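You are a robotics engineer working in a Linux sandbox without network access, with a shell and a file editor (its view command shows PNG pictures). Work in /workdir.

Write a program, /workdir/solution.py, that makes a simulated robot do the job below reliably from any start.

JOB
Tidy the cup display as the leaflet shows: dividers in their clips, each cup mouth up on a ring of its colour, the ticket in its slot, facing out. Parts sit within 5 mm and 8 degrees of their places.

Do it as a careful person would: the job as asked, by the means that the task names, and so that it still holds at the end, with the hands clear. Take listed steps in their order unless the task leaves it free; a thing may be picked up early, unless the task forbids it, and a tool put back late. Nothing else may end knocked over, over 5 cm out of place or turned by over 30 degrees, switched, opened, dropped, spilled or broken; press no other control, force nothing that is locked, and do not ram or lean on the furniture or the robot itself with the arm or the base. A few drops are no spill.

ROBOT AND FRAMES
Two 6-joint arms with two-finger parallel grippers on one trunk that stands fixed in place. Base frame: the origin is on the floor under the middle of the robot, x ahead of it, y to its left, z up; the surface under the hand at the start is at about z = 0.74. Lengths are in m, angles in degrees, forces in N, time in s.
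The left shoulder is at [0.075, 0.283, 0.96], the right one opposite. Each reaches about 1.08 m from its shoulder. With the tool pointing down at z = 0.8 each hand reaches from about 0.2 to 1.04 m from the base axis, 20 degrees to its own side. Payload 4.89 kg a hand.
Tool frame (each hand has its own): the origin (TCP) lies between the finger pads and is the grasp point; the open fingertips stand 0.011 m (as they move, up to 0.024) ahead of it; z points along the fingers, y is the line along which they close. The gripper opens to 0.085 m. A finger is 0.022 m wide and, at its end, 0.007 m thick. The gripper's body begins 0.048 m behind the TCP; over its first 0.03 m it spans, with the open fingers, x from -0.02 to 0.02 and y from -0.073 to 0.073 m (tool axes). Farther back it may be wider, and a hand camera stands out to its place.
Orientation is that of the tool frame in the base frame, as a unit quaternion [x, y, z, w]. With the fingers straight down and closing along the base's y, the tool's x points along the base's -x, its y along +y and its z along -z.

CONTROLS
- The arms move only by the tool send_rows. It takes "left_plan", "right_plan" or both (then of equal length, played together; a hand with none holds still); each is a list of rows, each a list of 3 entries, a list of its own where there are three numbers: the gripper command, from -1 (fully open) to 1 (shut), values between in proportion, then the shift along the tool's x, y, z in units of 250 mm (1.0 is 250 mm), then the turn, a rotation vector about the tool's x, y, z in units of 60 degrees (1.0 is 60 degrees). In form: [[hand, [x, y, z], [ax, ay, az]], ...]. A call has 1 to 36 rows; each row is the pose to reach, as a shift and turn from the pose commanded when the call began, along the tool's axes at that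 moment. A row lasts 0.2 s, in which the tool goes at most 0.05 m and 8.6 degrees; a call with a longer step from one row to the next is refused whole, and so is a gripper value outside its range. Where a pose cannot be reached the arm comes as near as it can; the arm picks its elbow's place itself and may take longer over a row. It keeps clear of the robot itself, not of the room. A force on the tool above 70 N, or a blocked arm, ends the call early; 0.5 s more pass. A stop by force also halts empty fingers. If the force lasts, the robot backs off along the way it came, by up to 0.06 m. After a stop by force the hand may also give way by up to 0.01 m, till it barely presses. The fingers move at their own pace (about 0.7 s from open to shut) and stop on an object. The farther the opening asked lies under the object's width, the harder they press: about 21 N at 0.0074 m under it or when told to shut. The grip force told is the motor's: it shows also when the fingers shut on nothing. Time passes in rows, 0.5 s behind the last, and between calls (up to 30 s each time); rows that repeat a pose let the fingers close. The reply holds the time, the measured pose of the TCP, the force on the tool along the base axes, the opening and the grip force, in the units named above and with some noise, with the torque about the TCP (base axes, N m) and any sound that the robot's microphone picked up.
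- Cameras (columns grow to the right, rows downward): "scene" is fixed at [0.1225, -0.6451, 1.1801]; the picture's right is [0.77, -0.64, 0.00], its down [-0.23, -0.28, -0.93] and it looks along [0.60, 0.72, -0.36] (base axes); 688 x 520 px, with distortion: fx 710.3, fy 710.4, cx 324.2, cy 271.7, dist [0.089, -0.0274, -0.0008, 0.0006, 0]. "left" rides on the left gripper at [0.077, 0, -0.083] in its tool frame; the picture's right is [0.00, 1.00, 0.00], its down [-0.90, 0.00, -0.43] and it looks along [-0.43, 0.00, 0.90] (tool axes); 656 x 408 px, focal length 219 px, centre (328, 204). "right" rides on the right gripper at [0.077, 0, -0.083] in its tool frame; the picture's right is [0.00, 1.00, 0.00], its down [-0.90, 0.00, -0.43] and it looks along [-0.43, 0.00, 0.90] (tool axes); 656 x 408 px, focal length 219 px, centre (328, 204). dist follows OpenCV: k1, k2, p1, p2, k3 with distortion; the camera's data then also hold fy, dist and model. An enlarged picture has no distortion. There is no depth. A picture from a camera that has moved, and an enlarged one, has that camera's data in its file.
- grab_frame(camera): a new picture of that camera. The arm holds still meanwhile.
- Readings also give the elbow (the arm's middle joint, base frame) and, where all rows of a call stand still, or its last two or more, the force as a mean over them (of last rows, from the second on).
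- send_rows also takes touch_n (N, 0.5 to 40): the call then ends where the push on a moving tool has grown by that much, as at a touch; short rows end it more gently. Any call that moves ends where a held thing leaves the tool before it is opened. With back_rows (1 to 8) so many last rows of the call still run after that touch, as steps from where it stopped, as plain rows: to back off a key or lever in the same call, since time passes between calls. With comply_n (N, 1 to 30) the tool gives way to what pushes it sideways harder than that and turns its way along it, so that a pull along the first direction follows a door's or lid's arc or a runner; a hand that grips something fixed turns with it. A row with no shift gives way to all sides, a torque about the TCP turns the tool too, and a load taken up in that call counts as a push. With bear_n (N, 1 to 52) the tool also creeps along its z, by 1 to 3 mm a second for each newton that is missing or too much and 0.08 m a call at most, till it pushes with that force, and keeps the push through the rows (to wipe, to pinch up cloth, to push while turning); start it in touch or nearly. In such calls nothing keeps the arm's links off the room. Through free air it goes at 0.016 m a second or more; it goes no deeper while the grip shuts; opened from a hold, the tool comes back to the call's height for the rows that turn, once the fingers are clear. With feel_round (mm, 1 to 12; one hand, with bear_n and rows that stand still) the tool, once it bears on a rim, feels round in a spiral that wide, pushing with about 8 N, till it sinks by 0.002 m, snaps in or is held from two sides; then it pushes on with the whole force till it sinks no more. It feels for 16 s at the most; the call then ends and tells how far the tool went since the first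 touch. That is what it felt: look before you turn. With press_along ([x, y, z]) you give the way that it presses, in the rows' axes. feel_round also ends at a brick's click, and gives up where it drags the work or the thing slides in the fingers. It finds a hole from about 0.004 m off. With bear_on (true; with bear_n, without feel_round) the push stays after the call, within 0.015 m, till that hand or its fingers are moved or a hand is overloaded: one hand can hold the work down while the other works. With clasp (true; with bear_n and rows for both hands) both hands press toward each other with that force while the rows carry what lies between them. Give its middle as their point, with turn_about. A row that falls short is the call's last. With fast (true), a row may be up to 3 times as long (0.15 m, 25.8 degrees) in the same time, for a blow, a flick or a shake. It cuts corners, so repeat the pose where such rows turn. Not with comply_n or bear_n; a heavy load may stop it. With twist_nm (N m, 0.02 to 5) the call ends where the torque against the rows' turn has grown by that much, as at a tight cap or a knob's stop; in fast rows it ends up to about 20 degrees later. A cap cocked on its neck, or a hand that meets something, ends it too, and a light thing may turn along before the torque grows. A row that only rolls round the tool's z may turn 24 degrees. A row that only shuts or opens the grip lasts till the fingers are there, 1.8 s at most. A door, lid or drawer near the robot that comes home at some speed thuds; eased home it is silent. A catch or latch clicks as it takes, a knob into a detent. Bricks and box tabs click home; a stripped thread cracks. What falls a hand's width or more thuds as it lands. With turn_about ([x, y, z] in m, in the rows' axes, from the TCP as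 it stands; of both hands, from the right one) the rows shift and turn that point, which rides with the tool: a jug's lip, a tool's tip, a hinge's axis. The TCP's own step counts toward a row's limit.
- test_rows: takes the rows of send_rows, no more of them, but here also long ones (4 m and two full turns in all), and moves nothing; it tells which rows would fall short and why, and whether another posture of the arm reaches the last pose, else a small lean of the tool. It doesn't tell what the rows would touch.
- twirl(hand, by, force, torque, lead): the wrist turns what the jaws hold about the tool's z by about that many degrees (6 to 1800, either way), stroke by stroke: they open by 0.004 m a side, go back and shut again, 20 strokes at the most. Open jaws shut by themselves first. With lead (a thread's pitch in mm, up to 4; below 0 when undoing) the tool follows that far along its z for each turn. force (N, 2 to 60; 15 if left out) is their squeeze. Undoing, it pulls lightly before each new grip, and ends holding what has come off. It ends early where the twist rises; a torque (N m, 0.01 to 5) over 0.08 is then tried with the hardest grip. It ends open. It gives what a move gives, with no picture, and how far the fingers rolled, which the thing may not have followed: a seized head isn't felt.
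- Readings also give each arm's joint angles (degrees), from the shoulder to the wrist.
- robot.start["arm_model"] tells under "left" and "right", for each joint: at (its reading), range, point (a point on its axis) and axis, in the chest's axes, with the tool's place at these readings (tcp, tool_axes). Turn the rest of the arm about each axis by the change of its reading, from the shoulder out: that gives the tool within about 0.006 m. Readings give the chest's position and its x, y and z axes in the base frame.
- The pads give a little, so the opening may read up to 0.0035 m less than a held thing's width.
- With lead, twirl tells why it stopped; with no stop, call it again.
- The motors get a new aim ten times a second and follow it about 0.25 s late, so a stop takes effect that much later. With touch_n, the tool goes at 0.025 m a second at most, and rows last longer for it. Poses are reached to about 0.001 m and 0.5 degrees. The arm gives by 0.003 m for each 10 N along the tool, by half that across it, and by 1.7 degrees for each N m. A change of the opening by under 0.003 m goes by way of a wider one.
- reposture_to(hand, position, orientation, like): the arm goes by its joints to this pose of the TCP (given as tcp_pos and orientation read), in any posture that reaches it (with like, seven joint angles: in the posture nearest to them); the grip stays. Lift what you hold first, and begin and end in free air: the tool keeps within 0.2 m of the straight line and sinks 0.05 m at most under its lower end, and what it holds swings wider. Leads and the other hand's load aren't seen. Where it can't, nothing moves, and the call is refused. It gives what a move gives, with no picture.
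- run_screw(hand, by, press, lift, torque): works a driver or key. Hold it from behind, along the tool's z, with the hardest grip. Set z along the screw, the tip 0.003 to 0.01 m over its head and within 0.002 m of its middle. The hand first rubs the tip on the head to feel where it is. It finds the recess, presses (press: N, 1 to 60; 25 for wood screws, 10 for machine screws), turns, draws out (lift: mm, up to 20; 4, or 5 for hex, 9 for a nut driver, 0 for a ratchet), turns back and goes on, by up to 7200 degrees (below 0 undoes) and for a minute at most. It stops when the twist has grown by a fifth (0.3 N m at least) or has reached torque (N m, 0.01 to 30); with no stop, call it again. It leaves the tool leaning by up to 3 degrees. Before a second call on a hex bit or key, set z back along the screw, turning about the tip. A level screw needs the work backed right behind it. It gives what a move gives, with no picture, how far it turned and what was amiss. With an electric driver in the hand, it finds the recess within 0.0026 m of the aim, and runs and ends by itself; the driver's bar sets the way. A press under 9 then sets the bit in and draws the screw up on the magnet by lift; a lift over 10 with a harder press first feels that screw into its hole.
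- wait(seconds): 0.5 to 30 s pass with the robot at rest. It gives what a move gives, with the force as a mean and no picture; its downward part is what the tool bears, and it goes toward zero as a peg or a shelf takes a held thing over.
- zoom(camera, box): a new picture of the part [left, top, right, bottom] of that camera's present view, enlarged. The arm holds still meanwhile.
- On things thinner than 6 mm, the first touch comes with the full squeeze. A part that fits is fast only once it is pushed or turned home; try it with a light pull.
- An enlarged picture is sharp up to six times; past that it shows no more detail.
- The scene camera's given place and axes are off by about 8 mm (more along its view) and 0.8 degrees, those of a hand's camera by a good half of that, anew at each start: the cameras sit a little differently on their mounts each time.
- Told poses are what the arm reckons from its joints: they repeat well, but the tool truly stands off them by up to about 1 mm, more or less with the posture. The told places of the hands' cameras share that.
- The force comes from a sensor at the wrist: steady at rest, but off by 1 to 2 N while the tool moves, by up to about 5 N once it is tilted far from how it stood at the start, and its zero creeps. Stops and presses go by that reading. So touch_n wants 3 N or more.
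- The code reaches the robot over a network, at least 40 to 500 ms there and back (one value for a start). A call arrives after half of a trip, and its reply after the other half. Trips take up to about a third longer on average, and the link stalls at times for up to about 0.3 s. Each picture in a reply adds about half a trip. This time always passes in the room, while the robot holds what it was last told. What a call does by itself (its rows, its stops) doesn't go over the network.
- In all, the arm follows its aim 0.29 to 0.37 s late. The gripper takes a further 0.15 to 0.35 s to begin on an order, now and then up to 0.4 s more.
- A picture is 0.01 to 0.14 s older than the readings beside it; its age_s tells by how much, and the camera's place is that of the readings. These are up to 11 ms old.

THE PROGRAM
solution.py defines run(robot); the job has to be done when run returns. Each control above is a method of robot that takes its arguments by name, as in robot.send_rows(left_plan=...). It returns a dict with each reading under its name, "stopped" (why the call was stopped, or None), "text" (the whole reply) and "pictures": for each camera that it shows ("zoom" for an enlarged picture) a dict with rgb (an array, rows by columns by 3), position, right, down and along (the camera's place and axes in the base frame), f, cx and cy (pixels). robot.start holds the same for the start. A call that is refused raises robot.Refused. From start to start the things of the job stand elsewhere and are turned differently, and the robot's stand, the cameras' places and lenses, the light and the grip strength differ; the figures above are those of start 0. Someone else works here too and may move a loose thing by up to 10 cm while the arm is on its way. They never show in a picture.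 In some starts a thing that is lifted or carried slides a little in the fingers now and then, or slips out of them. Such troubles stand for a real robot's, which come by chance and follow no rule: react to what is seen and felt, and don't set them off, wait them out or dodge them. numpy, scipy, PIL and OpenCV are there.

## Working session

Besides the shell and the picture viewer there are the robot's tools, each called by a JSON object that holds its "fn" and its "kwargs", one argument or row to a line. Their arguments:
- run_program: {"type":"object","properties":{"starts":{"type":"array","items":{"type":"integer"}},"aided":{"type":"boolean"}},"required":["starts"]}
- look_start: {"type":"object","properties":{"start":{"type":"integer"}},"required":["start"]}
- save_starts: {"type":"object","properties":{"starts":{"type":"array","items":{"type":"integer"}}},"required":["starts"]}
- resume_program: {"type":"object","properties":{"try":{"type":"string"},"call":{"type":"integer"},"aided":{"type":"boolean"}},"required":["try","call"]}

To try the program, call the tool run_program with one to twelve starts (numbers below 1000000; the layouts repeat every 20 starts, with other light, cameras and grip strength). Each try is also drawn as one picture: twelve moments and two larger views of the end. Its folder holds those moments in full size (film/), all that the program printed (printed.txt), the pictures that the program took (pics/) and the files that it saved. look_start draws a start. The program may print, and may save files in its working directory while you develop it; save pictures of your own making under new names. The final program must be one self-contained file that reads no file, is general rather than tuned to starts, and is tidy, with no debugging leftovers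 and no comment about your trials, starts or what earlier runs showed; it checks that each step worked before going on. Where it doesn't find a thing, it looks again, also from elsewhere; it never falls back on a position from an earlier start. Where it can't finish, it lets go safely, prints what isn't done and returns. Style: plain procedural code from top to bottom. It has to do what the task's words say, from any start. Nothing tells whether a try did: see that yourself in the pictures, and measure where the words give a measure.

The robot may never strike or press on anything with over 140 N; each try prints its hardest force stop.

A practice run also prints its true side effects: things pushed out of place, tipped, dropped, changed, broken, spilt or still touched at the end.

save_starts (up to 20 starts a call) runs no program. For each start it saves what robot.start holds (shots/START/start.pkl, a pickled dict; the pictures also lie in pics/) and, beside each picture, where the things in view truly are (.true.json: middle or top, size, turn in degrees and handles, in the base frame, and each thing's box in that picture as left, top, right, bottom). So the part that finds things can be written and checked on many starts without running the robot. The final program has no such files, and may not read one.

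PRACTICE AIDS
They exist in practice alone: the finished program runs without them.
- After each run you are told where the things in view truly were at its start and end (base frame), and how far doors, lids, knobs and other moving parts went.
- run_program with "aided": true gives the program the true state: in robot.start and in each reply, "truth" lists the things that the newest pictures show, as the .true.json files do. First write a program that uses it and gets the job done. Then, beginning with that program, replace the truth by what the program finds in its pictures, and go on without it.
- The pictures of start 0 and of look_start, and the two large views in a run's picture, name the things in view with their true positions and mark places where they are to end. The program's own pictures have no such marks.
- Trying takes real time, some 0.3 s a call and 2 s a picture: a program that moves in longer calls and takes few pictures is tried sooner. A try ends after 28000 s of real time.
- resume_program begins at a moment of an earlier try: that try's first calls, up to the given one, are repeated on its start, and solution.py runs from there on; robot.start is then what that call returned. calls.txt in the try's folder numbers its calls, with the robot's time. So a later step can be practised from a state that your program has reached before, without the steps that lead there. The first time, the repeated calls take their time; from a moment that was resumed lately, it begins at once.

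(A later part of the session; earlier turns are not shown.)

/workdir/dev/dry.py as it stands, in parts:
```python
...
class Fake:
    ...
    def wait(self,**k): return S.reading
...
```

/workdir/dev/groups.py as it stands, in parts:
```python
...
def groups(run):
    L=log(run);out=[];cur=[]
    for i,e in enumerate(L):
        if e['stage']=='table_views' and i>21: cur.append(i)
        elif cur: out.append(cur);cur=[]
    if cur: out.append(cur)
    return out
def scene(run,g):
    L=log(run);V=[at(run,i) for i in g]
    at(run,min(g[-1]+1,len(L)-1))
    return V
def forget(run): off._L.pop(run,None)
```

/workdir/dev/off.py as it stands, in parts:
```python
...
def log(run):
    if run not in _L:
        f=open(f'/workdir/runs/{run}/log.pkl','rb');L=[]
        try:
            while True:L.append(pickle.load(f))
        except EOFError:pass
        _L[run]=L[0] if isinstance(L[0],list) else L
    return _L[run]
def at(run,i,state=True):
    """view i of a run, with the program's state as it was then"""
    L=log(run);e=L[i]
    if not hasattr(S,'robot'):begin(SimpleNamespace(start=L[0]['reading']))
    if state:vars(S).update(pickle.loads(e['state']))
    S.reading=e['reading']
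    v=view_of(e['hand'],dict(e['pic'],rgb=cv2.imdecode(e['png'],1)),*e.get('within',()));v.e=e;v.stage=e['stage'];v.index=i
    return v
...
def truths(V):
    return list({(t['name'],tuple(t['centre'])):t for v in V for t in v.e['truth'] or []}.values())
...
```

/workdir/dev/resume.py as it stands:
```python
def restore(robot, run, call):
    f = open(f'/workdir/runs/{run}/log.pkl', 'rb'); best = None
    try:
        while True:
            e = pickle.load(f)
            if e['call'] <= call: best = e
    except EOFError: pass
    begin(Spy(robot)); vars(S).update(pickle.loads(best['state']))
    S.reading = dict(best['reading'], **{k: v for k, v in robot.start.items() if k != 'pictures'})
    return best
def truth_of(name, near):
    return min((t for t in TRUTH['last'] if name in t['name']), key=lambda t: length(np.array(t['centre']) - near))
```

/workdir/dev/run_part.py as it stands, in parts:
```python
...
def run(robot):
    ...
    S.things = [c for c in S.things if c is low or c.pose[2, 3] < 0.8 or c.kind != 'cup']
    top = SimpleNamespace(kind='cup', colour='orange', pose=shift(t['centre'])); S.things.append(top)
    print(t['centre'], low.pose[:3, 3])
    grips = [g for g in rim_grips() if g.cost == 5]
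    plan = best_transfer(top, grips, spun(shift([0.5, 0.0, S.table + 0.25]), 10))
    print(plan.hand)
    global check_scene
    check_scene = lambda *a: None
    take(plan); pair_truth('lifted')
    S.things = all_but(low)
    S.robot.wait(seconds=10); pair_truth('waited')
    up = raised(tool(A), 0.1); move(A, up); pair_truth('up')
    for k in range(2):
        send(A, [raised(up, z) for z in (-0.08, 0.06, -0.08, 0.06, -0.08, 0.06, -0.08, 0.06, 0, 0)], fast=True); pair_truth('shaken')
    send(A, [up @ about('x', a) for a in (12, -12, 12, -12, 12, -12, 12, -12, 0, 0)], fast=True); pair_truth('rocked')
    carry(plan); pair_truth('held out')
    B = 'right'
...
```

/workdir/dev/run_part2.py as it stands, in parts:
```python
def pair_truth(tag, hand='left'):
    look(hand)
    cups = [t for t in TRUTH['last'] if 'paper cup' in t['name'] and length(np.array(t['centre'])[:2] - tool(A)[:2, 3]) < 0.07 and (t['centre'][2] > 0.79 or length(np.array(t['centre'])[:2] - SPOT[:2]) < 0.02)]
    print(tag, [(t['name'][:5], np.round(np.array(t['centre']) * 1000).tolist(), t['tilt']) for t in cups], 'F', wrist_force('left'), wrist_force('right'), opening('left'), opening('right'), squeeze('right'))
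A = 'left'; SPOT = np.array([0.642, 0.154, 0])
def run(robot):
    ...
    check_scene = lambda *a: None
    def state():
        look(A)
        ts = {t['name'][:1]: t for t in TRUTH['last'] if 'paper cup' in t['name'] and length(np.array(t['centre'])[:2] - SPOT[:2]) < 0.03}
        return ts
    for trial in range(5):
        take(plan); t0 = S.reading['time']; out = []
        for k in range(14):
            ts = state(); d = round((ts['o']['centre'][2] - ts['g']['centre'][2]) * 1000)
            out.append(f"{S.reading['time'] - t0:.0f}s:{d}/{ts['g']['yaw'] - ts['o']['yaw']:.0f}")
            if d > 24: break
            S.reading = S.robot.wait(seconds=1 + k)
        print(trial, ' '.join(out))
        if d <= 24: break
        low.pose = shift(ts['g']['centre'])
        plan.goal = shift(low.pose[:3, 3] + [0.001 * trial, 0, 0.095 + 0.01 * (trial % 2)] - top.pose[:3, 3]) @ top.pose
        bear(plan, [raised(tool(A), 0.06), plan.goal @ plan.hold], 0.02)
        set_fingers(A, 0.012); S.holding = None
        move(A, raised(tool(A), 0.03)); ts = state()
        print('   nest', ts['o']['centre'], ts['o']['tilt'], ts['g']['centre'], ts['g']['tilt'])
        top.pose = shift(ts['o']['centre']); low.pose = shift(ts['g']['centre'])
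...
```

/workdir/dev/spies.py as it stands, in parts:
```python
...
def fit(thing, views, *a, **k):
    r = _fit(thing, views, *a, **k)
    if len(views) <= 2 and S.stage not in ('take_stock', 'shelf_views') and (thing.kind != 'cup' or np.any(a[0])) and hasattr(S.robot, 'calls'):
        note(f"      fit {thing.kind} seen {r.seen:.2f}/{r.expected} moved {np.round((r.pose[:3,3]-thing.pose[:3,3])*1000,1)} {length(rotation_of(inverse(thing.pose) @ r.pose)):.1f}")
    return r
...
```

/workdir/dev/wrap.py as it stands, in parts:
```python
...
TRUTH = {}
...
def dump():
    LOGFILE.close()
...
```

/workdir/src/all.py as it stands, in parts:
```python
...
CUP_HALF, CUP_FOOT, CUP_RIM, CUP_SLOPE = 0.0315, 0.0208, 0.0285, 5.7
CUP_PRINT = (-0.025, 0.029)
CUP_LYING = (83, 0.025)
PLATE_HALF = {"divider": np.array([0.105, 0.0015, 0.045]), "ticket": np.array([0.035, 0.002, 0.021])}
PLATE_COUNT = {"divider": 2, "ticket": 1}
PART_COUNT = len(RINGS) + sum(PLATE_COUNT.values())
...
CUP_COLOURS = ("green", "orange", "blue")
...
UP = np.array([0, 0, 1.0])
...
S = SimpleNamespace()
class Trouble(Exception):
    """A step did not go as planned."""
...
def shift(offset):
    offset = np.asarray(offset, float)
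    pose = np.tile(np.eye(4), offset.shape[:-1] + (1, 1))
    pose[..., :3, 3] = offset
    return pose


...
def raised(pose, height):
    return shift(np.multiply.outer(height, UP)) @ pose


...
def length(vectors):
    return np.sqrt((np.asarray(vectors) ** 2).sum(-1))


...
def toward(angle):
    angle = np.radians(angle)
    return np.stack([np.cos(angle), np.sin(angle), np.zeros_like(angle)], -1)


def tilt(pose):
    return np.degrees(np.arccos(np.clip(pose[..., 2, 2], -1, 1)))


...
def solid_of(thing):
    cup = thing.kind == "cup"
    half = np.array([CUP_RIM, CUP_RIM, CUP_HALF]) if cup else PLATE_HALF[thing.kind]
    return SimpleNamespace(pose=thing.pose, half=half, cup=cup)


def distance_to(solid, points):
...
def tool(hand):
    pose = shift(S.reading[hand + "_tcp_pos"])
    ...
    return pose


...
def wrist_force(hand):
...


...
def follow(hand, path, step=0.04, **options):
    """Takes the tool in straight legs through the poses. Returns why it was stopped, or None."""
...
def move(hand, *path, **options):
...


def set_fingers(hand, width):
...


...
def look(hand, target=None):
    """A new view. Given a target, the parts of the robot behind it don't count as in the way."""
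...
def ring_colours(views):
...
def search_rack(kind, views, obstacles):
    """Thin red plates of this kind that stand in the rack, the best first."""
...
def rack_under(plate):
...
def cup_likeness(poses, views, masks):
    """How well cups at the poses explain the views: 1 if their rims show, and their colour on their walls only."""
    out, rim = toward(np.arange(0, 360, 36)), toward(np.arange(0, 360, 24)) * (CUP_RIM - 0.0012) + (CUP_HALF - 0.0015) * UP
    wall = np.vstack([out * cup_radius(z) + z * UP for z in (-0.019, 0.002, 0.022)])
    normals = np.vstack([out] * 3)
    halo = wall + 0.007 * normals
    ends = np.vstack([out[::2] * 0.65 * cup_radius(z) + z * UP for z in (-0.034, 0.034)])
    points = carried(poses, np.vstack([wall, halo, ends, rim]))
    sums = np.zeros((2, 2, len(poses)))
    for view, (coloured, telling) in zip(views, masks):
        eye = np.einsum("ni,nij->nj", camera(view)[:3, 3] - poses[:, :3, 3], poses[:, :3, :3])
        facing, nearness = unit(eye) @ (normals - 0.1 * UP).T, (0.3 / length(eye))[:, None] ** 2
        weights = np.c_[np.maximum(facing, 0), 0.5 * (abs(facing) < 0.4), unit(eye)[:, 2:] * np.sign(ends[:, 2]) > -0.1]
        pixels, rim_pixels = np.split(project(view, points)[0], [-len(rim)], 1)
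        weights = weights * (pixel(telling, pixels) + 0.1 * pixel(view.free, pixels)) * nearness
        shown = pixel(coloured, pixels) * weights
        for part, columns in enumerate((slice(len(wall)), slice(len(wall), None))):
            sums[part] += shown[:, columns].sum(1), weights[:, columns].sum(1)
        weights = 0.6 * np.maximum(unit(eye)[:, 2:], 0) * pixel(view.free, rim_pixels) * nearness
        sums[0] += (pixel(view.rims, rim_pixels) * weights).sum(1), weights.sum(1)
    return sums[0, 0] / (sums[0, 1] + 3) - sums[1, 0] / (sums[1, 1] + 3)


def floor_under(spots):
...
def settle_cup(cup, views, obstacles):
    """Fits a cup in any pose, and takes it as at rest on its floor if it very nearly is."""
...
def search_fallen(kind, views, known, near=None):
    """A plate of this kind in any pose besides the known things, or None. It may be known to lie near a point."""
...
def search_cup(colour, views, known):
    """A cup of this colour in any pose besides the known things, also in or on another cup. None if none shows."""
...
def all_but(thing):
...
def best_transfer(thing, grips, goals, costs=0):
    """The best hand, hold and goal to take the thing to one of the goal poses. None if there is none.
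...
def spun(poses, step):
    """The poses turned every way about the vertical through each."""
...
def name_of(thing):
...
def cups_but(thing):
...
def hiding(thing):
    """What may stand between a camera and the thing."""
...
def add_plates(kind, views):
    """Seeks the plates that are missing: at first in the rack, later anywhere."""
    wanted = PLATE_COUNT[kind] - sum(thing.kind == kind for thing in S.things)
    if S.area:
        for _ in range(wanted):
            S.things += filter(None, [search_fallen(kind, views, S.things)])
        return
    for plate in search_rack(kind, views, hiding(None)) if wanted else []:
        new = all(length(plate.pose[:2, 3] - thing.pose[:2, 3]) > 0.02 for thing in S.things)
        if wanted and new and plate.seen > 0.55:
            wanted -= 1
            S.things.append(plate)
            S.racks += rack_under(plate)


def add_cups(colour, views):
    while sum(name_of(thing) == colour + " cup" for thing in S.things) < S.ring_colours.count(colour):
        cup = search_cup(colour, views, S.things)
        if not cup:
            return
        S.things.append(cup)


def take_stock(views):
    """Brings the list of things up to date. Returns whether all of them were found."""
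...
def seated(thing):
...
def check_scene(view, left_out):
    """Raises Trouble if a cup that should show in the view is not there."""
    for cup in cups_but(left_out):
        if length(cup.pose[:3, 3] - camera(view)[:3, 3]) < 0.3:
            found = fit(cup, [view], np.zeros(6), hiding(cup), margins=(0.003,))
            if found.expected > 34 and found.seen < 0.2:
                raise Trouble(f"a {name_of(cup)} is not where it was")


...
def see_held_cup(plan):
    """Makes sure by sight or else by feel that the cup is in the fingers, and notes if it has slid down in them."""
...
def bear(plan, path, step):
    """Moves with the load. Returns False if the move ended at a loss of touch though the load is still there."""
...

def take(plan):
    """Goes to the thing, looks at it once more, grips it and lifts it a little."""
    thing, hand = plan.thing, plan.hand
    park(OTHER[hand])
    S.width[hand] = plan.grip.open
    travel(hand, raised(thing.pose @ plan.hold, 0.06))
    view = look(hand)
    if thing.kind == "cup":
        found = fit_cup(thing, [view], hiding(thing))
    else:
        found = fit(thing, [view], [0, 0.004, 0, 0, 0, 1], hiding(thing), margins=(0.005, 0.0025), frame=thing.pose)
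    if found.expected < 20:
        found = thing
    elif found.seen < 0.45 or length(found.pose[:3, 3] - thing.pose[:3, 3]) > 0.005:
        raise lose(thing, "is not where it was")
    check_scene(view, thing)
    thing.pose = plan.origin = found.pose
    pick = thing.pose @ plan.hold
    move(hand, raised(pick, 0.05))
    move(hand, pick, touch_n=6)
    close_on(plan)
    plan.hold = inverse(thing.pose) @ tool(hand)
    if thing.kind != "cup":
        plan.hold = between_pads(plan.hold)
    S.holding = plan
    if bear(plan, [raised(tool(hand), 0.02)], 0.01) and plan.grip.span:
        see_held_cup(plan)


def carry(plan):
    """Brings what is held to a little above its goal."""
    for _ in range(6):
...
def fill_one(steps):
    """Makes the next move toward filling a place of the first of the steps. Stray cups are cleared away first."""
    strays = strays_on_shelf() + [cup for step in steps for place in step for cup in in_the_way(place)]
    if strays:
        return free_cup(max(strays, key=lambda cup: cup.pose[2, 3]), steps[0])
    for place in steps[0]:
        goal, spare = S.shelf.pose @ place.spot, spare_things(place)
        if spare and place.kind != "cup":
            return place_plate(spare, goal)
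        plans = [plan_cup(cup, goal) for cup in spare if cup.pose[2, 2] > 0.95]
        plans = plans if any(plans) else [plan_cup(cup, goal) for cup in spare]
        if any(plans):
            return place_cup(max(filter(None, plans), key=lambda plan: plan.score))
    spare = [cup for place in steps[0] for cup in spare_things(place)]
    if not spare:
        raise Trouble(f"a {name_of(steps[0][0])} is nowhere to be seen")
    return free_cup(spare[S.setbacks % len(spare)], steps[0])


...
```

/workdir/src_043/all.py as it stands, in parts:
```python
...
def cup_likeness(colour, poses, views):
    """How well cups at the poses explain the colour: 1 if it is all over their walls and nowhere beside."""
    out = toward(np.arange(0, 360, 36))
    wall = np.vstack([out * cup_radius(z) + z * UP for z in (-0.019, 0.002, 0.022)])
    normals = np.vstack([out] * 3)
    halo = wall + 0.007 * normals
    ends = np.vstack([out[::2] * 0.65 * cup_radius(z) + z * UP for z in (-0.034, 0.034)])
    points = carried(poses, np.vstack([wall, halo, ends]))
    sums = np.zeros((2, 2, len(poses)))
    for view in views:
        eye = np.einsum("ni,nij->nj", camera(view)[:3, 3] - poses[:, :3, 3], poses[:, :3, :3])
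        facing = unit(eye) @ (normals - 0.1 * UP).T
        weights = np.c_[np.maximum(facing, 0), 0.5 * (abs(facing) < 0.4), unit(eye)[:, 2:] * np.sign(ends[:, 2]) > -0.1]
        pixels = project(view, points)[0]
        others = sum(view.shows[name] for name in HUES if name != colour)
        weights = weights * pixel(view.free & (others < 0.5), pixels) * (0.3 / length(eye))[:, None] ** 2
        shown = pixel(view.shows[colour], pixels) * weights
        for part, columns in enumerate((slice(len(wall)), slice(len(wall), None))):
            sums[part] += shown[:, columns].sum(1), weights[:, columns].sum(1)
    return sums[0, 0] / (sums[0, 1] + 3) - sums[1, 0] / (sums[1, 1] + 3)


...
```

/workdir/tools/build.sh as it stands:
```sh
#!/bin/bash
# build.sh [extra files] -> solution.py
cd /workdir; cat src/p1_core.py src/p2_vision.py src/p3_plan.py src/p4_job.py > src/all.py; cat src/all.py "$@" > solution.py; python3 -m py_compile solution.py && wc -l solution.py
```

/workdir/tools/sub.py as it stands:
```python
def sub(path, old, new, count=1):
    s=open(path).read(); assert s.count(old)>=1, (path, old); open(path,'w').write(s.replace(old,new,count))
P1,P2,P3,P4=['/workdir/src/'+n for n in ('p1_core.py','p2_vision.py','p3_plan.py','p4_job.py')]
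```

```bash
cd /workdir; python3 - <<'EOF'
import sys; sys.path.insert(0,'tools')
from sub import *
sub(P4,'''def take(plan):
''','''def shed(plan, under):
    """A cup that the held one sat in may stick to it. It works loose if it is left to hang for a while."""
    for _ in range(30):
        found = fit(under, [look(plan.hand)], [0.001, 0.001, 0.02, 0, 0, 0])
        if found.pose[2, 3] < under.pose[2, 3] + 0.01:
            return
        S.reading = S.robot.wait(seconds=8)
    raise Trouble(f"the {name_of(under)} sticks to the {name_of(plan.thing)}")


def take(plan):
''')
sub(P4,'''    if bear(plan, [raised(tool(hand), 0.02)], 0.01) and plan.grip.span:
        see_held_cup(plan)
''','''    if bear(plan, [raised(tool(hand), 0.02)], 0.01) and plan.grip.span:
        see_held_cup(plan)
    for cup in cups_but(thing):
        if tilt(cup.pose) < 20 and distance_to(solid_of(cup), (plan.origin @ shift(-CUP_HALF * UP))[:3, 3]) < -0.003:
            shed(plan, cup)
''')
sub(P4,'''    wanted = PLATE_COUNT[kind] - sum(thing.kind == kind for thing in S.things)
    if S.area:
        for _ in range(wanted):
            S.things += filter(None, [search_fallen(kind, views, S.things)])
        return
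    for plate in search_rack(kind, views, hiding(None)) if wanted else []:
        new = all(length(plate.pose[:2, 3] - thing.pose[:2, 3]) > 0.02 for thing in S.things)
        if wanted and new and plate.seen > 0.55:
            wanted -= 1
            S.things.append(plate)
            S.racks += rack_under(plate)
''','''    wanted = PLATE_COUNT[kind] - sum(thing.kind == kind for thing in S.things)
    for plate in search_rack(kind, views, hiding(None)) if wanted else []:
        new = all(length(plate.pose[:2, 3] - thing.pose[:2, 3]) > 0.02 for thing in S.things)
        on_table = floor_under([plate.pose[:3, 3]])[0] == S.table
        if wanted and new and on_table and plate.seen > (0.75 if S.area else 0.55):
            wanted -= 1
            S.things.append(plate)
            S.racks += rack_under(plate)
    for _ in range(wanted if S.area else 0):
        S.things += filter(None, [search_fallen(kind, views, S.things)])
''')
sub(P4,'''"""Seeks the plates that are missing: at first in the rack, later anywhere."""''','''"""Seeks the plates that are missing: in the rack, and once the work area is marked off also anywhere in it."""''')
s=open('dev/run_part.py').read()
i=s.index("    take(plan); pair_truth('lifted')")
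s=s[:i]+'''    def state():
        look(A)
        return {t['name'][:1]: t for t in TRUTH['last'] if 'paper cup' in t['name'] and length(np.array(t['centre'])[:2] - SPOT[:2]) < 0.03}
    low.pose = shift([0.642, 0.154, 0.772])
    for trial, force in enumerate((5, 7, 10, 5, 0)):
        t0 = S.reading['time']
        try: take(plan)
        except Trouble as e: print(e)
        ts = state(); print(trial, 'took', round(S.reading['time'] - t0), ts['o']['centre'], ts['g']['centre'])
        if not force or ts['g']['centre'][2] > 0.78: break
        follow(A, [raised(tool(A), -0.03)], touch_n=force); print('  pressed', wrist_force(A))
        set_fingers(A, 0.02); S.holding = None
        move(A, raised(tool(A), 0.05)); ts = state()
        print('   nest', ts['o']['centre'], ts['o']['tilt'], ts['g']['centre'], ts['g']['tilt'])
        top.pose = shift(ts['o']['centre']); low.pose = raised(shift(ts['g']['centre']), 0.001)
        plan = best_transfer(top, grips, spun(shift([0.5, 0.1, S.table + 0.25]), 10))
        if plan.hand != A: break
    dump()
'''
open('dev/run_part2.py','w').write(s)
EOF
tools/build.sh dev/wrap.py dev/spies.py dev/resume.py dev/run_part2.py
```

```text
2212 solution.py
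```

{"fn": "resume_program", "kwargs": {
  "try": "043_start123",
  "call": 54,
  "aided": true
}}

```text
start 123: the program ran to its end; ended at 250 s after 71 calls; force stops 0; side effects: rows orange is still touched; picture: runs/049_start123/film.png
truly, at the start (base frame, m): cup display shelf middle [0.609, -0.034, 0.766], turned -87.0 degrees; shelf divider middle [0.665, -0.3, 0.791], turned 0.0 degrees; shelf divider middle [0.665, -0.345, 0.791], turned 0.0 degrees; cup price ticket middle [0.645, -0.39, 0.767], turned -180.0 degrees; blue paper cup middle [0.512, 0.151, 0.765], turned -87.0 degrees; orange paper cup middle [0.496, 0.389, 0.771], turned 15.0 degrees; green paper cup middle [0.642, 0.16, 0.771], turned -52.0 degrees; blue paper cup middle [0.614, 0.297, 0.765], turned -129.0 degrees; orange paper cup middle [0.735, 0.16, 0.765], turned 2.0 degrees; green paper cup middle [0.829, 0.275, 0.765], turned -100.0 degrees; green paper cup middle [0.552, -0.231, 0.765], turned -112.0 degrees; blue paper cup middle [0.657, -0.22, 0.771], turned -20.0 degrees; orange paper cup middle [0.753, -0.221, 0.765], turned 93.0 degrees; name plate middle [0.555, -0.56, 0.764], turned -90.0 degrees; top rail middle [0.645, -0.59, 0.758], turned -90.0 degrees; figure cassette middle [0.74, -0.59, 0.796], turned -90.0 degrees
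truly, at the end (base frame, m): cup display shelf middle [0.609, -0.034, 0.766], turned -87.0 degrees; shelf divider middle [0.665, -0.3, 0.791], turned 0.0 degrees; shelf divider middle [0.665, -0.345, 0.791], turned 0.0 degrees; cup price ticket middle [0.645, -0.39, 0.767], turned -180.0 degrees; blue paper cup middle [0.512, 0.151, 0.765], turned -87.0 degrees; orange paper cup middle [0.642, 0.153, 0.808], turned -22.0 degrees; green paper cup middle [0.641, 0.151, 0.771], turned -67.0 degrees; blue paper cup middle [0.614, 0.297, 0.765], turned -129.0 degrees; orange paper cup middle [0.735, 0.16, 0.765], turned 2.0 degrees; green paper cup middle [0.829, 0.275, 0.765], turned -100.0 degrees; green paper cup middle [0.552, -0.231, 0.765], turned -112.0 degrees; blue paper cup middle [0.657, -0.22, 0.771], turned -20.0 degrees; orange paper cup middle [0.753, -0.221, 0.765], turned 93.0 degrees; name plate middle [0.555, -0.56, 0.764], turned -90.0 degrees; cup display leaflet middle [0.914, -0.016, 0.873], turned -89.0 degrees; square pole middle [0.555, -0.68, 0.788], turned -90.0 degrees
[0.642, 0.154, 0.789] [0.6424 0.1602 0.7722]
left
0 took 19 [0.642, 0.154, 0.808] [0.642, 0.152, 0.771]
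  pressed [-0.5 -0.5  1.5]
   nest [0.642, 0.154, 0.788] 0 [0.642, 0.154, 0.771] 0
1 took 28 [0.642, 0.154, 0.808] [0.642, 0.152, 0.771]
  pressed [-0.8 -0.4  2.1]
   nest [0.643, 0.154, 0.788] 0 [0.643, 0.154, 0.771] 0
2 took 18 [0.643, 0.154, 0.807] [0.641, 0.152, 0.771]
  pressed [-1.  -0.8  1.7]
   nest [0.642, 0.154, 0.788] 0 [0.642, 0.154, 0.771] 0
3 took 19 [0.642, 0.154, 0.807] [0.641, 0.153, 0.771]
  pressed [-0.7 -0.7  0.8]
   nest [0.642, 0.154, 0.788] 0 [0.642, 0.154, 0.771] 0
4 took 28 [0.642, 0.153, 0.808] [0.641, 0.151, 0.771]
```

```bash
cd /workdir; cat dev/groups.py; cat dev/t36.py | head -40; grep -l "PICKUP" runs/*/notes.txt | tr '\n' ' '
```

```text
from off import *
import off
def groups(run):
    L=log(run);out=[];cur=[]
    for i,e in enumerate(L):
        if e['stage']=='table_views' and i>21: cur.append(i)
        elif cur: out.append(cur);cur=[]
    if cur: out.append(cur)
    return out
def scene(run,g):
    L=log(run);V=[at(run,i) for i in g]
    at(run,min(g[-1]+1,len(L)-1))
    return V
def forget(run): off._L.pop(run,None)
from groups import *
runs=sorted(p.split('/')[-1] for p in glob.glob('/workdir/runs/03[24]_*'))[int(sys.argv[1])::2]
for run in runs:
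    out=[]
    for g in groups(run)[:2]:
        if len(g)<10: continue
        V=scene(run,g[:10]); 
        for t in cups_but(None):
            t0=time.time(); c=A.search_cup(t.colour,V,all_but(t))
            if c is None: out.append(f'MISS[{g[0]} {t.colour} {np.round(t.pose[:3,3],3)} {tilt(t.pose):.0f}]')
            else:
                e=length(c.pose[:3,3]-t.pose[:3,3])*1000; a=np.degrees(np.arccos(np.clip(c.pose[:3,2]@t.pose[:3,2],-1,1)))
                out.append(f'{c.seen:.1f}' if e<3 and a<6 else f'BAD[{g[0]} {t.colour} {np.round(t.pose[:3,3],3)} {tilt(t.pose):.0f} -> {np.round(c.pose[:3,3],3)} {a:.0f} seen {c.seen:.2f}]')
    print(run,' '.join(out),flush=True); forget(run)
runs/028_start9/notes.txt runs/029_start1/notes.txt runs/030_start1/notes.txt runs/031_start1/notes.txt runs/032_start102/notes.txt runs/032_start104/notes.txt runs/032_start107/notes.txt runs/032_start119/notes.txt runs/033_start119/notes.txt runs/034_start121/notes.txt runs/034_start123/notes.txt runs/034_start135/notes.txt runs/044_start121/notes.txt 
```

```bash
cd /workdir; cat > dev/t43.py <<'EOF'
from groups import *
runs=['045_start147','032_start102','032_start104','032_start107','032_start119','034_start121','034_start123','034_start135'][int(sys.argv[1])::2]
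for run in runs:
    G=groups(run)
    if run=='045_start147': G=G[-2:]
    for g in G[:3] if run!='045_start147' else G:
        if len(g)<10: continue
        V=scene(run,g[:10])
        T=truths(V)
        for kind,name in (('divider','shelf divider'),('ticket','cup price ticket')):
            ts=[t for t in T if t['name']==name]
            keep=S.things
            S.things=[t for t in S.things if t.kind!=kind or seated(t)]
            t0=time.time()
            r=search_rack(kind,V,hiding(None))
            out=[]
            for p in r:
                if any(length(p.pose[:2,3]-t.pose[:2,3])<0.02 for t in S.things): continue
                t=min(ts,key=lambda t:length(np.array(t['centre'])-p.pose[:3,3])) if ts else None
                out.append(f"{p.seen:.2f}/{p.expected} err {length(np.array(t['centre'])-p.pose[:3,3])*1000:.0f}" if t else f'{p.seen:.2f} ?')
            print(run,g[0],kind,out,[(t['centre'][2],t['tilt']) for t in ts],f'{time.time()-t0:.0f}s',flush=True)
            S.things=keep
    forget(run)
EOF
cd dev; (python3 t43.py 0 > /tmp/a0.txt 2>&1 &  python3 t43.py 1 > /tmp/a1.txt 2>&1; wait); cat /tmp/a0.txt /tmp/a1.txt | cut -c1-200
```

```text
045_start147 178 divider [] [(0.797, 0), (0.797, 0)] 5s
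045_start147 178 ticket ['0.96/198 err 1', '0.21/183 err 357'] [(0.767, 0)] 4s
045_start147 197 divider [] [(0.797, 0), (0.797, 0)] 5s
045_start147 197 ticket ['0.98/206 err 1'] [(0.767, 0)] 5s
032_start104 40 divider [] [(0.797, 1), (0.797, 2)] 8s
032_start104 40 ticket ['0.88/234 err 1', '0.18/417 err 553'] [(0.767, 0)] 6s
032_start104 58 divider [] [(0.797, 1), (0.797, 2)] 6s
032_start104 58 ticket ['0.98/202 err 1', '0.11/406 err 520'] [(0.767, 0)] 4s
032_start104 83 divider [] [(0.797, 1), (0.797, 2)] 6s
032_start104 83 ticket ['0.99/202 err 1', '0.15/485 err 538'] [(0.767, 0)] 6s
032_start119 23 divider ['0.97/220 err 0'] [(0.761, 64), (0.791, 0)] 5s
032_start119 23 ticket ['0.97/89 err 1', '0.28/425 err 518', '0.34/194 err 180'] [(0.767, 0)] 4s
032_start119 47 divider ['0.96/256 err 0'] [(0.797, 0), (0.791, 0)] 3s
032_start119 47 ticket ['0.94/109 err 1'] [(0.767, 0)] 3s
032_start119 92 divider [] [(0.797, 0), (0.797, 2)] 3s
032_start119 92 ticket ['0.83/228 err 0'] [(0.767, 0)] 4s
034_start123 30 divider [] [(0.797, 0), (0.803, 92)] 3s
034_start123 30 ticket ['0.98/180 err 1', '0.14/106 err 360', '0.19/424 err 558'] [(0.767, 0)] 3s
034_start123 67 divider [] [(0.797, 0), (0.797, 0)] 4s
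034_start123 67 ticket ['0.97/215 err 1'] [(0.767, 0)] 3s
034_start123 102 divider [] [(0.797, 0), (0.797, 0)] 3s
034_start123 102 ticket ['0.98/184 err 1', '0.22/390 err 567'] [(0.767, 0)] 4s
032_start102 23 divider ['0.99/208 err 0'] [(0.774, 91), (0.791, 0)] 6s
032_start102 23 ticket ['1.00/63 err 0', '0.40/52 err 347', '0.27/263 err 368'] [(0.767, 0)] 8s
032_start102 86 divider [] [(0.797, 0), (0.797, 1)] 4s
032_start102 86 ticket ['0.95/188 err 1', '0.09/307 err 111'] [(0.767, 0)] 3s
032_start102 133 divider [] [(0.797, 0), (0.797, 1)] 4s
032_start102 133 ticket ['0.09/259 err 248'] [(0.742, 90)] 6s
032_start107 22 divider ['0.95/257 err 1'] [(0.791, 0), (0.791, 0)] 6s
032_start107 22 ticket ['0.19/263 err 158', '1.00/103 err 1'] [(0.767, 0)] 7s
032_start107 67 divider [] [(0.797, 2), (0.797, 2)] 5s
032_start107 67 ticket ['0.97/211 err 1'] [(0.767, 0)] 5s
032_start107 99 divider [] [(0.797, 2), (0.797, 2)] 4s
032_start107 99 ticket ['0.90/219 err 1'] [(0.767, 0)] 3s
034_start121 23 divider ['0.96/279 err 1'] [(0.753, 90), (0.791, 0)] 3s
034_start121 23 ticket ['1.00/75 err 0', '0.17/371 err 403', '0.20/423 err 554'] [(0.767, 0)] 4s
034_start121 37 divider ['0.97/264 err 1'] [(0.753, 90), (0.791, 0)] 4s
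034_start121 37 ticket ['1.00/76 err 0', '0.17/348 err 404', '0.14/408 err 528'] [(0.767, 0)] 4s
034_start121 51 divider ['0.96/266 err 1'] [(0.753, 90), (0.791, 0)] 4s
034_start121 51 ticket ['1.00/75 err 0', '0.14/352 err 407', '0.14/415 err 529'] [(0.767, 0)] 4s
034_start135 22 divider ['0.95/237 err 1'] [(0.791, 0), (0.791, 0)] 3s
034_start135 22 ticket ['0.10/238 err 176'] [(0.767, 0)] 3s
034_start135 47 divider [] [(0.797, 0), (0.797, 2)] 3s
034_start135 47 ticket ['0.97/181 err 1'] [(0.767, 0)] 3s
034_start135 64 divider [] [(0.797, 0), (0.797, 2)] 3s
034_start135 64 ticket ['0.96/177 err 1'] [(0.767, 0)] 3s
```

```bash
cd /workdir; python3 - <<'EOF'
import sys; sys.path.insert(0,'tools')
from sub import *
sub(P4,'f"a {name_of(cup)} is not where it was"','f"one {name_of(cup)} is not where it was"')
sub(P4,'f"a {name_of(steps[0][0])} is nowhere to be seen"','f"one {name_of(steps[0][0])} is nowhere to be seen"')
EOF
tools/build.sh; python3 tools/lint.py src/all.py; awk 'length>120{print FILENAME": "FNR": "length}' src/p*.py; python3 -m pyflakes src/all.py 2>&1 | head; grep -n "^# ---" src/all.py
```

```text
2084 solution.py
shadows gripper_balls {'x', 'z'}
shadows thing_balls {'x', 'y', 'z'}
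shadows find_leaflet {'x', 'y'}
shadows read_print {'x', 'y'}
shadows cup_likeness {'z'}
shadows settle_cup {'x', 'y', 'z'}
shadows edge_spots {'x', 'z'}
shadows table_views {'x', 'y'}
shadows find_shelf {'x', 'y'}
shadows mark_off {'x', 'y'}
shadows places {'y'}
unused set()
src/p2_vision.py: 404: 123
python3.13: No module named pyflakes
73:# ---------------------------------------------------------------- poses
151:# ---------------------------------------------------------------- the arms and the room they need
294:# ---------------------------------------------------------------- readings and moves
357:# ---------------------------------------------------------------- pictures
430:# ---------------------------------------------------------------- fitting outlines to edges
549:# ---------------------------------------------------------------- finding the shelf
629:# ---------------------------------------------------------------- finding the leaflet
656:# ---------------------------------------------------------------- finding the dividers and the ticket
748:# ---------------------------------------------------------------- finding the cups
806:# ---------------------------------------------------------------- finding things wherever they lie
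898:# ---------------------------------------------------------------- getting about
1034:# ---------------------------------------------------------------- choosing grasps
1191:# ---------------------------------------------------------------- choosing how to pick up a fallen plate
1355:# ---------------------------------------------------------------- taking stock
1535:# ---------------------------------------------------------------- where things belong
1585:# ---------------------------------------------------------------- picking and placing
1821:# ---------------------------------------------------------------- picking up a fallen plate
1957:# ---------------------------------------------------------------- the job
```

```bash
cd /workdir; python3 - <<'EOF'
import sys; sys.path.insert(0,'tools')
from sub import *
sub(P2,'''    out, rim = toward(np.arange(0, 360, 36)), toward(np.arange(0, 360, 24)) * (CUP_RIM - 0.0012) + (CUP_HALF - 0.0015) * UP
''','''    out = toward(np.arange(0, 360, 36))
    rim = toward(np.arange(0, 360, 24)) * (CUP_RIM - 0.0012) + (CUP_HALF - 0.0015) * UP
''')
EOF
tools/build.sh; cat > dev/t44.py <<'EOF'
from groups import *
for run in ('045_start152','045_start141'):
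    n=0
    for g in groups(run):
        if len(g)<10: continue
        V=scene(run,g[:10]); T=truths(V)
        cups=[t for t in T if 'paper cup' in t['name']]
        at(run,g[0])
        for up in cups:
            for lo in cups:
                d=np.array(up['centre'])-lo['centre']
                if length(d[:2])<0.02 and 0.01<d[2]<0.06:
                    mk=lambda t:SimpleNamespace(kind='cup',colour=t['name'].split()[0],pose=shift(t['centre']))
                    keep=S.things
                    S.things=[t for t in S.things if length(t.pose[:2,3]-np.array(lo['centre'][:2]))>0.03]+[mk(up),mk(lo)]
                    c=S.things[-1]
                    f=settle_cup(c,V,hiding(c)); s=search_cup(c.colour,V,all_but(c))
                    print(run,g[0],up['name'][:5],up['tilt'],lo['name'][:5],round(d[2]*1000),f'refit {f.seen:.2f}/{f.expected} err {length(f.pose[:3,3]-lo["centre"])*1000:.1f} tilt {tilt(f.pose):.0f}', 'search', s and (round(s.seen,2),s.expected,round(length(s.pose[:3,3]-lo["centre"])*1000,1)),flush=True)
                    S.things=keep; n+=1
        if n>=6: break
    forget(run)
EOF
cd dev; timeout 500 python3 t44.py
```

```text
2085 solution.py
045_start152 97 green 34 orang 49 refit 0.70/353 err 1.1 tilt 0 search (np.float64(0.7), 351, np.float64(1.1))
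045_start152 129 orang 0 green 17 refit 0.51/49 err 2.0 tilt 0 search None
045_start152 142 orang 0 green 17 refit 0.40/126 err 1.6 tilt 19 search None
045_start152 165 orang 0 green 17 refit 0.71/45 err 1.4 tilt 0 search (np.float64(0.72), 47, np.float64(1.4))
045_start152 178 orang 0 green 17 refit 0.33/208 err 2.3 tilt 14 search (np.float64(0.8), 40, np.float64(1.2))
045_start152 191 orang 0 green 18 refit 0.61/46 err 1.2 tilt 0 search (np.float64(0.61), 46, np.float64(1.2))
045_start141 43 orang 40 blue  50 refit 0.66/204 err 0.6 tilt 0 search (np.float64(0.66), 202, np.float64(0.6))
045_start141 56 orang 41 blue  50 refit 0.65/202 err 0.9 tilt 0 search (np.float64(0.66), 205, np.float64(0.9))
045_start141 69 orang 40 blue  50 refit 0.75/206 err 1.3 tilt 0 search (np.float64(0.76), 209, np.float64(1.3))
045_start141 137 green 31 orang 48 refit 0.75/366 err 1.0 tilt 0 search (np.float64(0.76), 366, np.float64(1.0))
045_start141 172 orang 0 orang 17 refit 0.30/128 err 11.2 tilt 32 search None
045_start141 185 orang 0 orang 17 refit 0.74/31 err 1.3 tilt 0 search (np.float64(0.66), 118, np.float64(17.3))
```

```bash
cd /workdir; python3 - <<'EOF'
import sys; sys.path.insert(0,'tools')
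from sub import *
sub(P4,'''def add_cups(colour, views):
    while sum(name_of(thing) == colour + " cup" for thing in S.things) < S.ring_colours.count(colour):
        cup = search_cup(colour, views, S.things)
''','''def cup_beneath(colour, views):
    """A cup that stands a little above its floor sits in another, which hardly shows. That one, if of this colour."""
    for cup in cups_but(None):
        spot = np.r_[cup.pose[:2, 3], floor_under([cup.pose[:3, 3]]) + CUP_HALF]
        known = any(length(other.pose[:3, 3] - spot) < 0.01 for other in cups_but(cup))
        if tilt(cup.pose) < 8 and 0.01 < cup.pose[2, 3] - spot[2] < 0.025 and not known:
            guesses = [SimpleNamespace(kind="cup", colour=name, pose=shift(spot)) for name in CUP_COLOURS]
            best = max((fit(guess, views, np.zeros(6), hiding(cup), (0.003,)) for guess in guesses),
                       key=lambda found: found.seen)
            if best.colour == colour:
                return best
    return None


def add_cups(colour, views):
    while sum(name_of(thing) == colour + " cup" for thing in S.things) < S.ring_colours.count(colour):
        cup = cup_beneath(colour, views) or search_cup(colour, views, S.things)
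''')
EOF
tools/build.sh; cat > dev/t44.py <<'EOF'
from groups import *
run=('045_start152','045_start141')[int(sys.argv[1])]
n=0
for g in groups(run):
    if len(g)<10: continue
    L=log(run); V=[at(run,i) for i in g[:10]]; T=truths(V)
    cups=[t for t in T if 'paper cup' in t['name']]
    pairs=[(up,lo) for up in cups for lo in cups if length((np.array(up['centre'])-lo['centre'])[:2])<0.02 and 0.01<up['centre'][2]-lo['centre'][2]<0.03]
    if not pairs: continue
    for mode in ('as was','both unknown'):
        at(run,g[0]); up,lo=pairs[0]
        if mode!='as was': S.things=[t for t in S.things if length(t.pose[:2,3]-np.array(lo['centre'][:2]))>0.03]
        t0=time.time(); ok=take_stock(V)
        near=[(t.colour,np.round((t.pose[:3,3]-lo['centre'])*1000).tolist(),round(tilt(t.pose))) for t in cups_but(None) if length(t.pose[:2,3]-np.array(lo['centre'][:2]))<0.04]
        print(run,g[0],mode,up['name'][:5],'in',lo['name'][:5],ok,near,f'{time.time()-t0:.0f}s',flush=True)
    n+=1
    if n>=5: break
EOF
cd dev; (timeout 550 python3 t44.py 0 > /tmp/a0.txt 2>&1 &  timeout 550 python3 t44.py 1 > /tmp/a1.txt 2>&1; wait); cat /tmp/a0.txt /tmp/a1.txt | cut -c1-220
```

```text
2099 solution.py
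045_start152 129 as was orang in green True [('green', [0.0, 1.0, 1.0], 0), ('orange', [-1.0, 0.0, 18.0], 1)] 8s
045_start152 129 both unknown orang in green True [('orange', [-1.0, 0.0, 18.0], 1), ('green', [-1.0, 0.0, 1.0], 0)] 11s
045_start152 142 as was orang in green True [('orange', [-0.0, -0.0, 18.0], 1), ('green', [-0.0, -0.0, 1.0], 0)] 5s
045_start152 142 both unknown orang in green True [('orange', [-0.0, -0.0, 18.0], 1), ('green', [-0.0, -0.0, 1.0], 0)] 11s
045_start152 165 as was orang in green True [('orange', [0.0, -0.0, 18.0], 1), ('green', [0.0, -0.0, 1.0], 0)] 11s
045_start152 165 both unknown orang in green True [('orange', [0.0, -0.0, 18.0], 1), ('green', [0.0, -0.0, 1.0], 0)] 10s
045_start152 178 as was orang in green True [('orange', [-1.0, -0.0, 18.0], 1), ('green', [-1.0, -0.0, 1.0], 0)] 5s
045_start152 178 both unknown orang in green True [('orange', [-0.0, -0.0, 18.0], 1), ('green', [-0.0, -0.0, 1.0], 0)] 11s
045_start152 191 as was orang in green True [('orange', [-0.0, -0.0, 18.0], 1), ('green', [-0.0, -0.0, 1.0], 0)] 5s
045_start152 191 both unknown orang in green True [('orange', [-0.0, 0.0, 18.0], 1), ('green', [-0.0, 0.0, 1.0], 0)] 10s
045_start141 172 as was orang in orang False [('orange', [-0.0, -0.0, 0.0], 0)] 14s
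045_start141 172 both unknown orang in orang True [('orange', [-0.0, -1.0, 17.0], 1), ('orange', [-0.0, -1.0, 0.0], 0)] 6s
045_start141 185 as was orang in orang True [('orange', [0.0, -1.0, 0.0], 0), ('orange', [-1.0, -1.0, 17.0], 1)] 5s
045_start141 185 both unknown orang in orang True [('orange', [-1.0, -1.0, 17.0], 1), ('orange', [-1.0, -1.0, 0.0], 0)] 6s
045_start141 198 as was orang in orang True [('orange', [0.0, -1.0, 0.0], 0), ('orange', [-1.0, -1.0, 17.0], 1)] 5s
045_start141 198 both unknown orang in orang True [('orange', [-1.0, -1.0, 17.0], 1), ('orange', [-1.0, -1.0, 0.0], 0)] 6s
045_start141 227 as was orang in orang True [('orange', [-0.0, -1.0, 0.0], 0), ('orange', [-1.0, -1.0, 17.0], 1)] 8s
045_start141 227 both unknown orang in orang True [('orange', [-1.0, -1.0, 17.0], 1), ('orange', [-1.0, -1.0, 0.0], 0)] 6s
045_start141 240 as was orang in orang True [('orange', [-1.0, -1.0, 0.0], 0), ('orange', [-1.0, -1.0, 17.0], 1)] 5s
045_start141 240 both unknown orang in orang True [('orange', [-2.0, -0.0, 17.0], 1), ('orange', [-2.0, -0.0, 0.0], 0)] 6s
```

```bash
cd /workdir; python3 - <<'EOF'
import sys; sys.path.insert(0,'tools')
from sub import *
s=open(P4).read()
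i=s.index('def cup_beneath'); j=s.index('def add_cups')
s=s[:i]+'''def nested_cup(colour, views):
    """A cup of this colour that sits in a known one, or that holds one a little above its floor. None if none does."""
    for cup in cups_but(None):
        rise = cup.pose[2, 3] - CUP_HALF - floor_under([cup.pose[:3, 3]])[0]
        held_up = abs(rise - CUP_NESTED) < 0.007
        pose = shift(cup.pose[:3, 3] + (-rise if held_up else CUP_NESTED) * UP)
        if tilt(cup.pose) < 8 and all(length((other.pose - pose)[:3, 3]) > 0.01 for other in cups_but(cup)):
            guesses = [SimpleNamespace(kind="cup", colour=name, pose=pose) for name in CUP_COLOURS]
            best = max((fit(guess, views, [0.001, 0.001, 0, 0, 0, 0], hiding(cup), [0.003]) for guess in guesses),
                       key=lambda found: found.seen)
            if best.colour == colour and (held_up or best.seen > 0.6):
                return best
    return None


'''+s[j:].replace('cup_beneath','nested_cup')
open(P4,'w').write(s)
sub(P1,'CUP_LYING = (83, 0.025)\n','CUP_LYING = (83, 0.025)\nCUP_NESTED = 0.017\n')
EOF
tools/build.sh; cat > dev/t45.py <<'EOF'
from groups import *
_f=A.fit; rec=[]
def spy(t,*a,**k):
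    r=_f(t,*a,**k); rec.append(r); return r
A.fit=spy
for run in (('045_start152','034_start130','045_start143'),('045_start141','034_start138','032_start110'))[int(sys.argv[1])]:
    for g in [g for g in groups(run) if len(g)>=10][:14:2]:
        V=scene(run,g[:10]); T=[t for t in truths(V) if 'paper cup' in t['name']]
        rec.clear(); A.nested_cup('none',V)
        out=[]
        for k in range(0,len(rec),3):
            b=max(rec[k:k+3],key=lambda r:r.seen); real=any(length(b.pose[:3,3]-t['centre'])<0.005 for t in T)
            out.append(f"{b.seen:.2f}{'*' if real else ''}")
        print(run,g[0],' '.join(out),flush=True)
    forget(run)
EOF
cd dev; (timeout 550 python3 t45.py 0 > /tmp/a0.txt 2>&1 &  timeout 550 python3 t45.py 1 > /tmp/a1.txt 2>&1; wait); cat /tmp/a0.txt /tmp/a1.txt | cut -c1-220; (timeout 250 python3 t44.py 0 > /tmp/a0.txt 2>&1 &  timeout 250 python3 t44.py 1 > /tmp/a1.txt 2>&1; wait); cat /tmp/a0.txt /tmp/a1.txt | cut -c1-220
```

```text
2101 solution.py
045_start152 43 0.17 0.18 0.25
045_start152 97 0.18 0.13 0.15 0.18 0.16 0.27
045_start152 142 0.17 0.13 0.14 0.17 0.16 0.16 0.23 0.55*
045_start152 178 0.17 0.13 0.15 0.14 0.17 0.15 0.17
034_start130 43 0.13 0.17
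045_start143 37 0.18 0.16 0.13
045_start143 82 0.18 0.17 0.11 0.14 0.13
045_start143 136 0.17 0.30 0.20 0.15 0.11 0.13 0.19 0.21
045_start141 43 0.17 0.24
045_start141 69 0.19 0.33
045_start141 108 0.18 0.15 0.17 0.20
045_start141 172 0.15 0.19 0.18 0.14 0.17 0.15 0.20
045_start141 198 0.15 0.16 0.18 0.14 0.18 0.11 0.20
045_start141 240 0.18 0.17 0.20 0.16 0.16 0.13 0.18
045_start141 279 0.18 0.17 0.19 0.17 0.15 0.15 0.18
034_start138 24 0.12 0.21 0.14
034_start138 93 0.22 0.17 0.17 0.16 0.22
032_start110 64 0.16 0.11 0.15 0.18 0.14
032_start110 88 0.18 0.10 0.14 0.18 0.15
032_start110 112 0.16 0.10 0.14 0.17 0.13
045_start152 129 as was orang in green True [('green', [0.0, 1.0, 1.0], 0), ('orange', [-0.0, 0.0, 18.0], 0)] 5s
045_start152 129 both unknown orang in green True [('orange', [-1.0, 0.0, 18.0], 1), ('green', [-0.0, 1.0, 1.0], 0)] 13s
045_start152 142 as was orang in green True [('orange', [-0.0, -0.0, 18.0], 1), ('green', [0.0, 0.0, 1.0], 0)] 6s
045_start152 142 both unknown orang in green True [('orange', [-0.0, -0.0, 18.0], 1), ('green', [0.0, 0.0, 1.0], 0)] 13s
045_start152 165 as was orang in green True [('orange', [0.0, -0.0, 18.0], 1), ('green', [0.0, 0.0, 1.0], 0)] 14s
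045_start152 165 both unknown orang in green True [('orange', [0.0, -0.0, 18.0], 1), ('green', [0.0, 0.0, 1.0], 0)] 14s
045_start152 178 as was orang in green True [('orange', [-1.0, -0.0, 18.0], 1), ('green', [-0.0, 0.0, 1.0], 0)] 7s
045_start152 178 both unknown orang in green True [('orange', [-0.0, -0.0, 18.0], 1), ('green', [-0.0, 0.0, 1.0], 0)] 16s
045_start152 191 as was orang in green True [('orange', [-0.0, -0.0, 18.0], 1), ('green', [-0.0, 0.0, 1.0], 0)] 6s
045_start152 191 both unknown orang in green True [('orange', [-0.0, 0.0, 18.0], 1), ('green', [-0.0, 0.0, 1.0], 0)] 14s
045_start141 172 as was orang in orang True [('orange', [-0.0, -0.0, 0.0], 0), ('orange', [-0.0, -1.0, 17.0], 0)] 5s
045_start141 172 both unknown orang in orang True [('orange', [-0.0, -1.0, 17.0], 1), ('orange', [-0.0, -1.0, 0.0], 0)] 8s
045_start141 185 as was orang in orang True [('orange', [0.0, -1.0, 0.0], 0), ('orange', [-1.0, -1.0, 17.0], 1)] 5s
045_start141 185 both unknown orang in orang True [('orange', [-1.0, -1.0, 17.0], 1), ('orange', [-0.0, -0.0, 0.0], 0)] 8s
045_start141 198 as was orang in orang True [('orange', [0.0, -1.0, 0.0], 0), ('orange', [-1.0, -1.0, 17.0], 1)] 5s
045_start141 198 both unknown orang in orang True [('orange', [-1.0, -1.0, 17.0], 1), ('orange', [-0.0, -0.0, 0.0], 0)] 8s
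045_start141 227 as was orang in orang True [('orange', [-0.0, -1.0, 0.0], 0), ('orange', [-0.0, -1.0, 17.0], 0)] 6s
045_start141 227 both unknown orang in orang True [('orange', [-1.0, -1.0, 17.0], 1), ('orange', [-1.0, -1.0, 0.0], 0)] 9s
045_start141 240 as was orang in orang True [('orange', [-1.0, -1.0, 0.0], 0), ('orange', [-1.0, -1.0, 17.0], 1)] 5s
045_start141 240 both unknown orang in orang True [('orange', [-2.0, -0.0, 17.0], 1), ('orange', [-1.0, 0.0, 0.0], 0)] 9s
```

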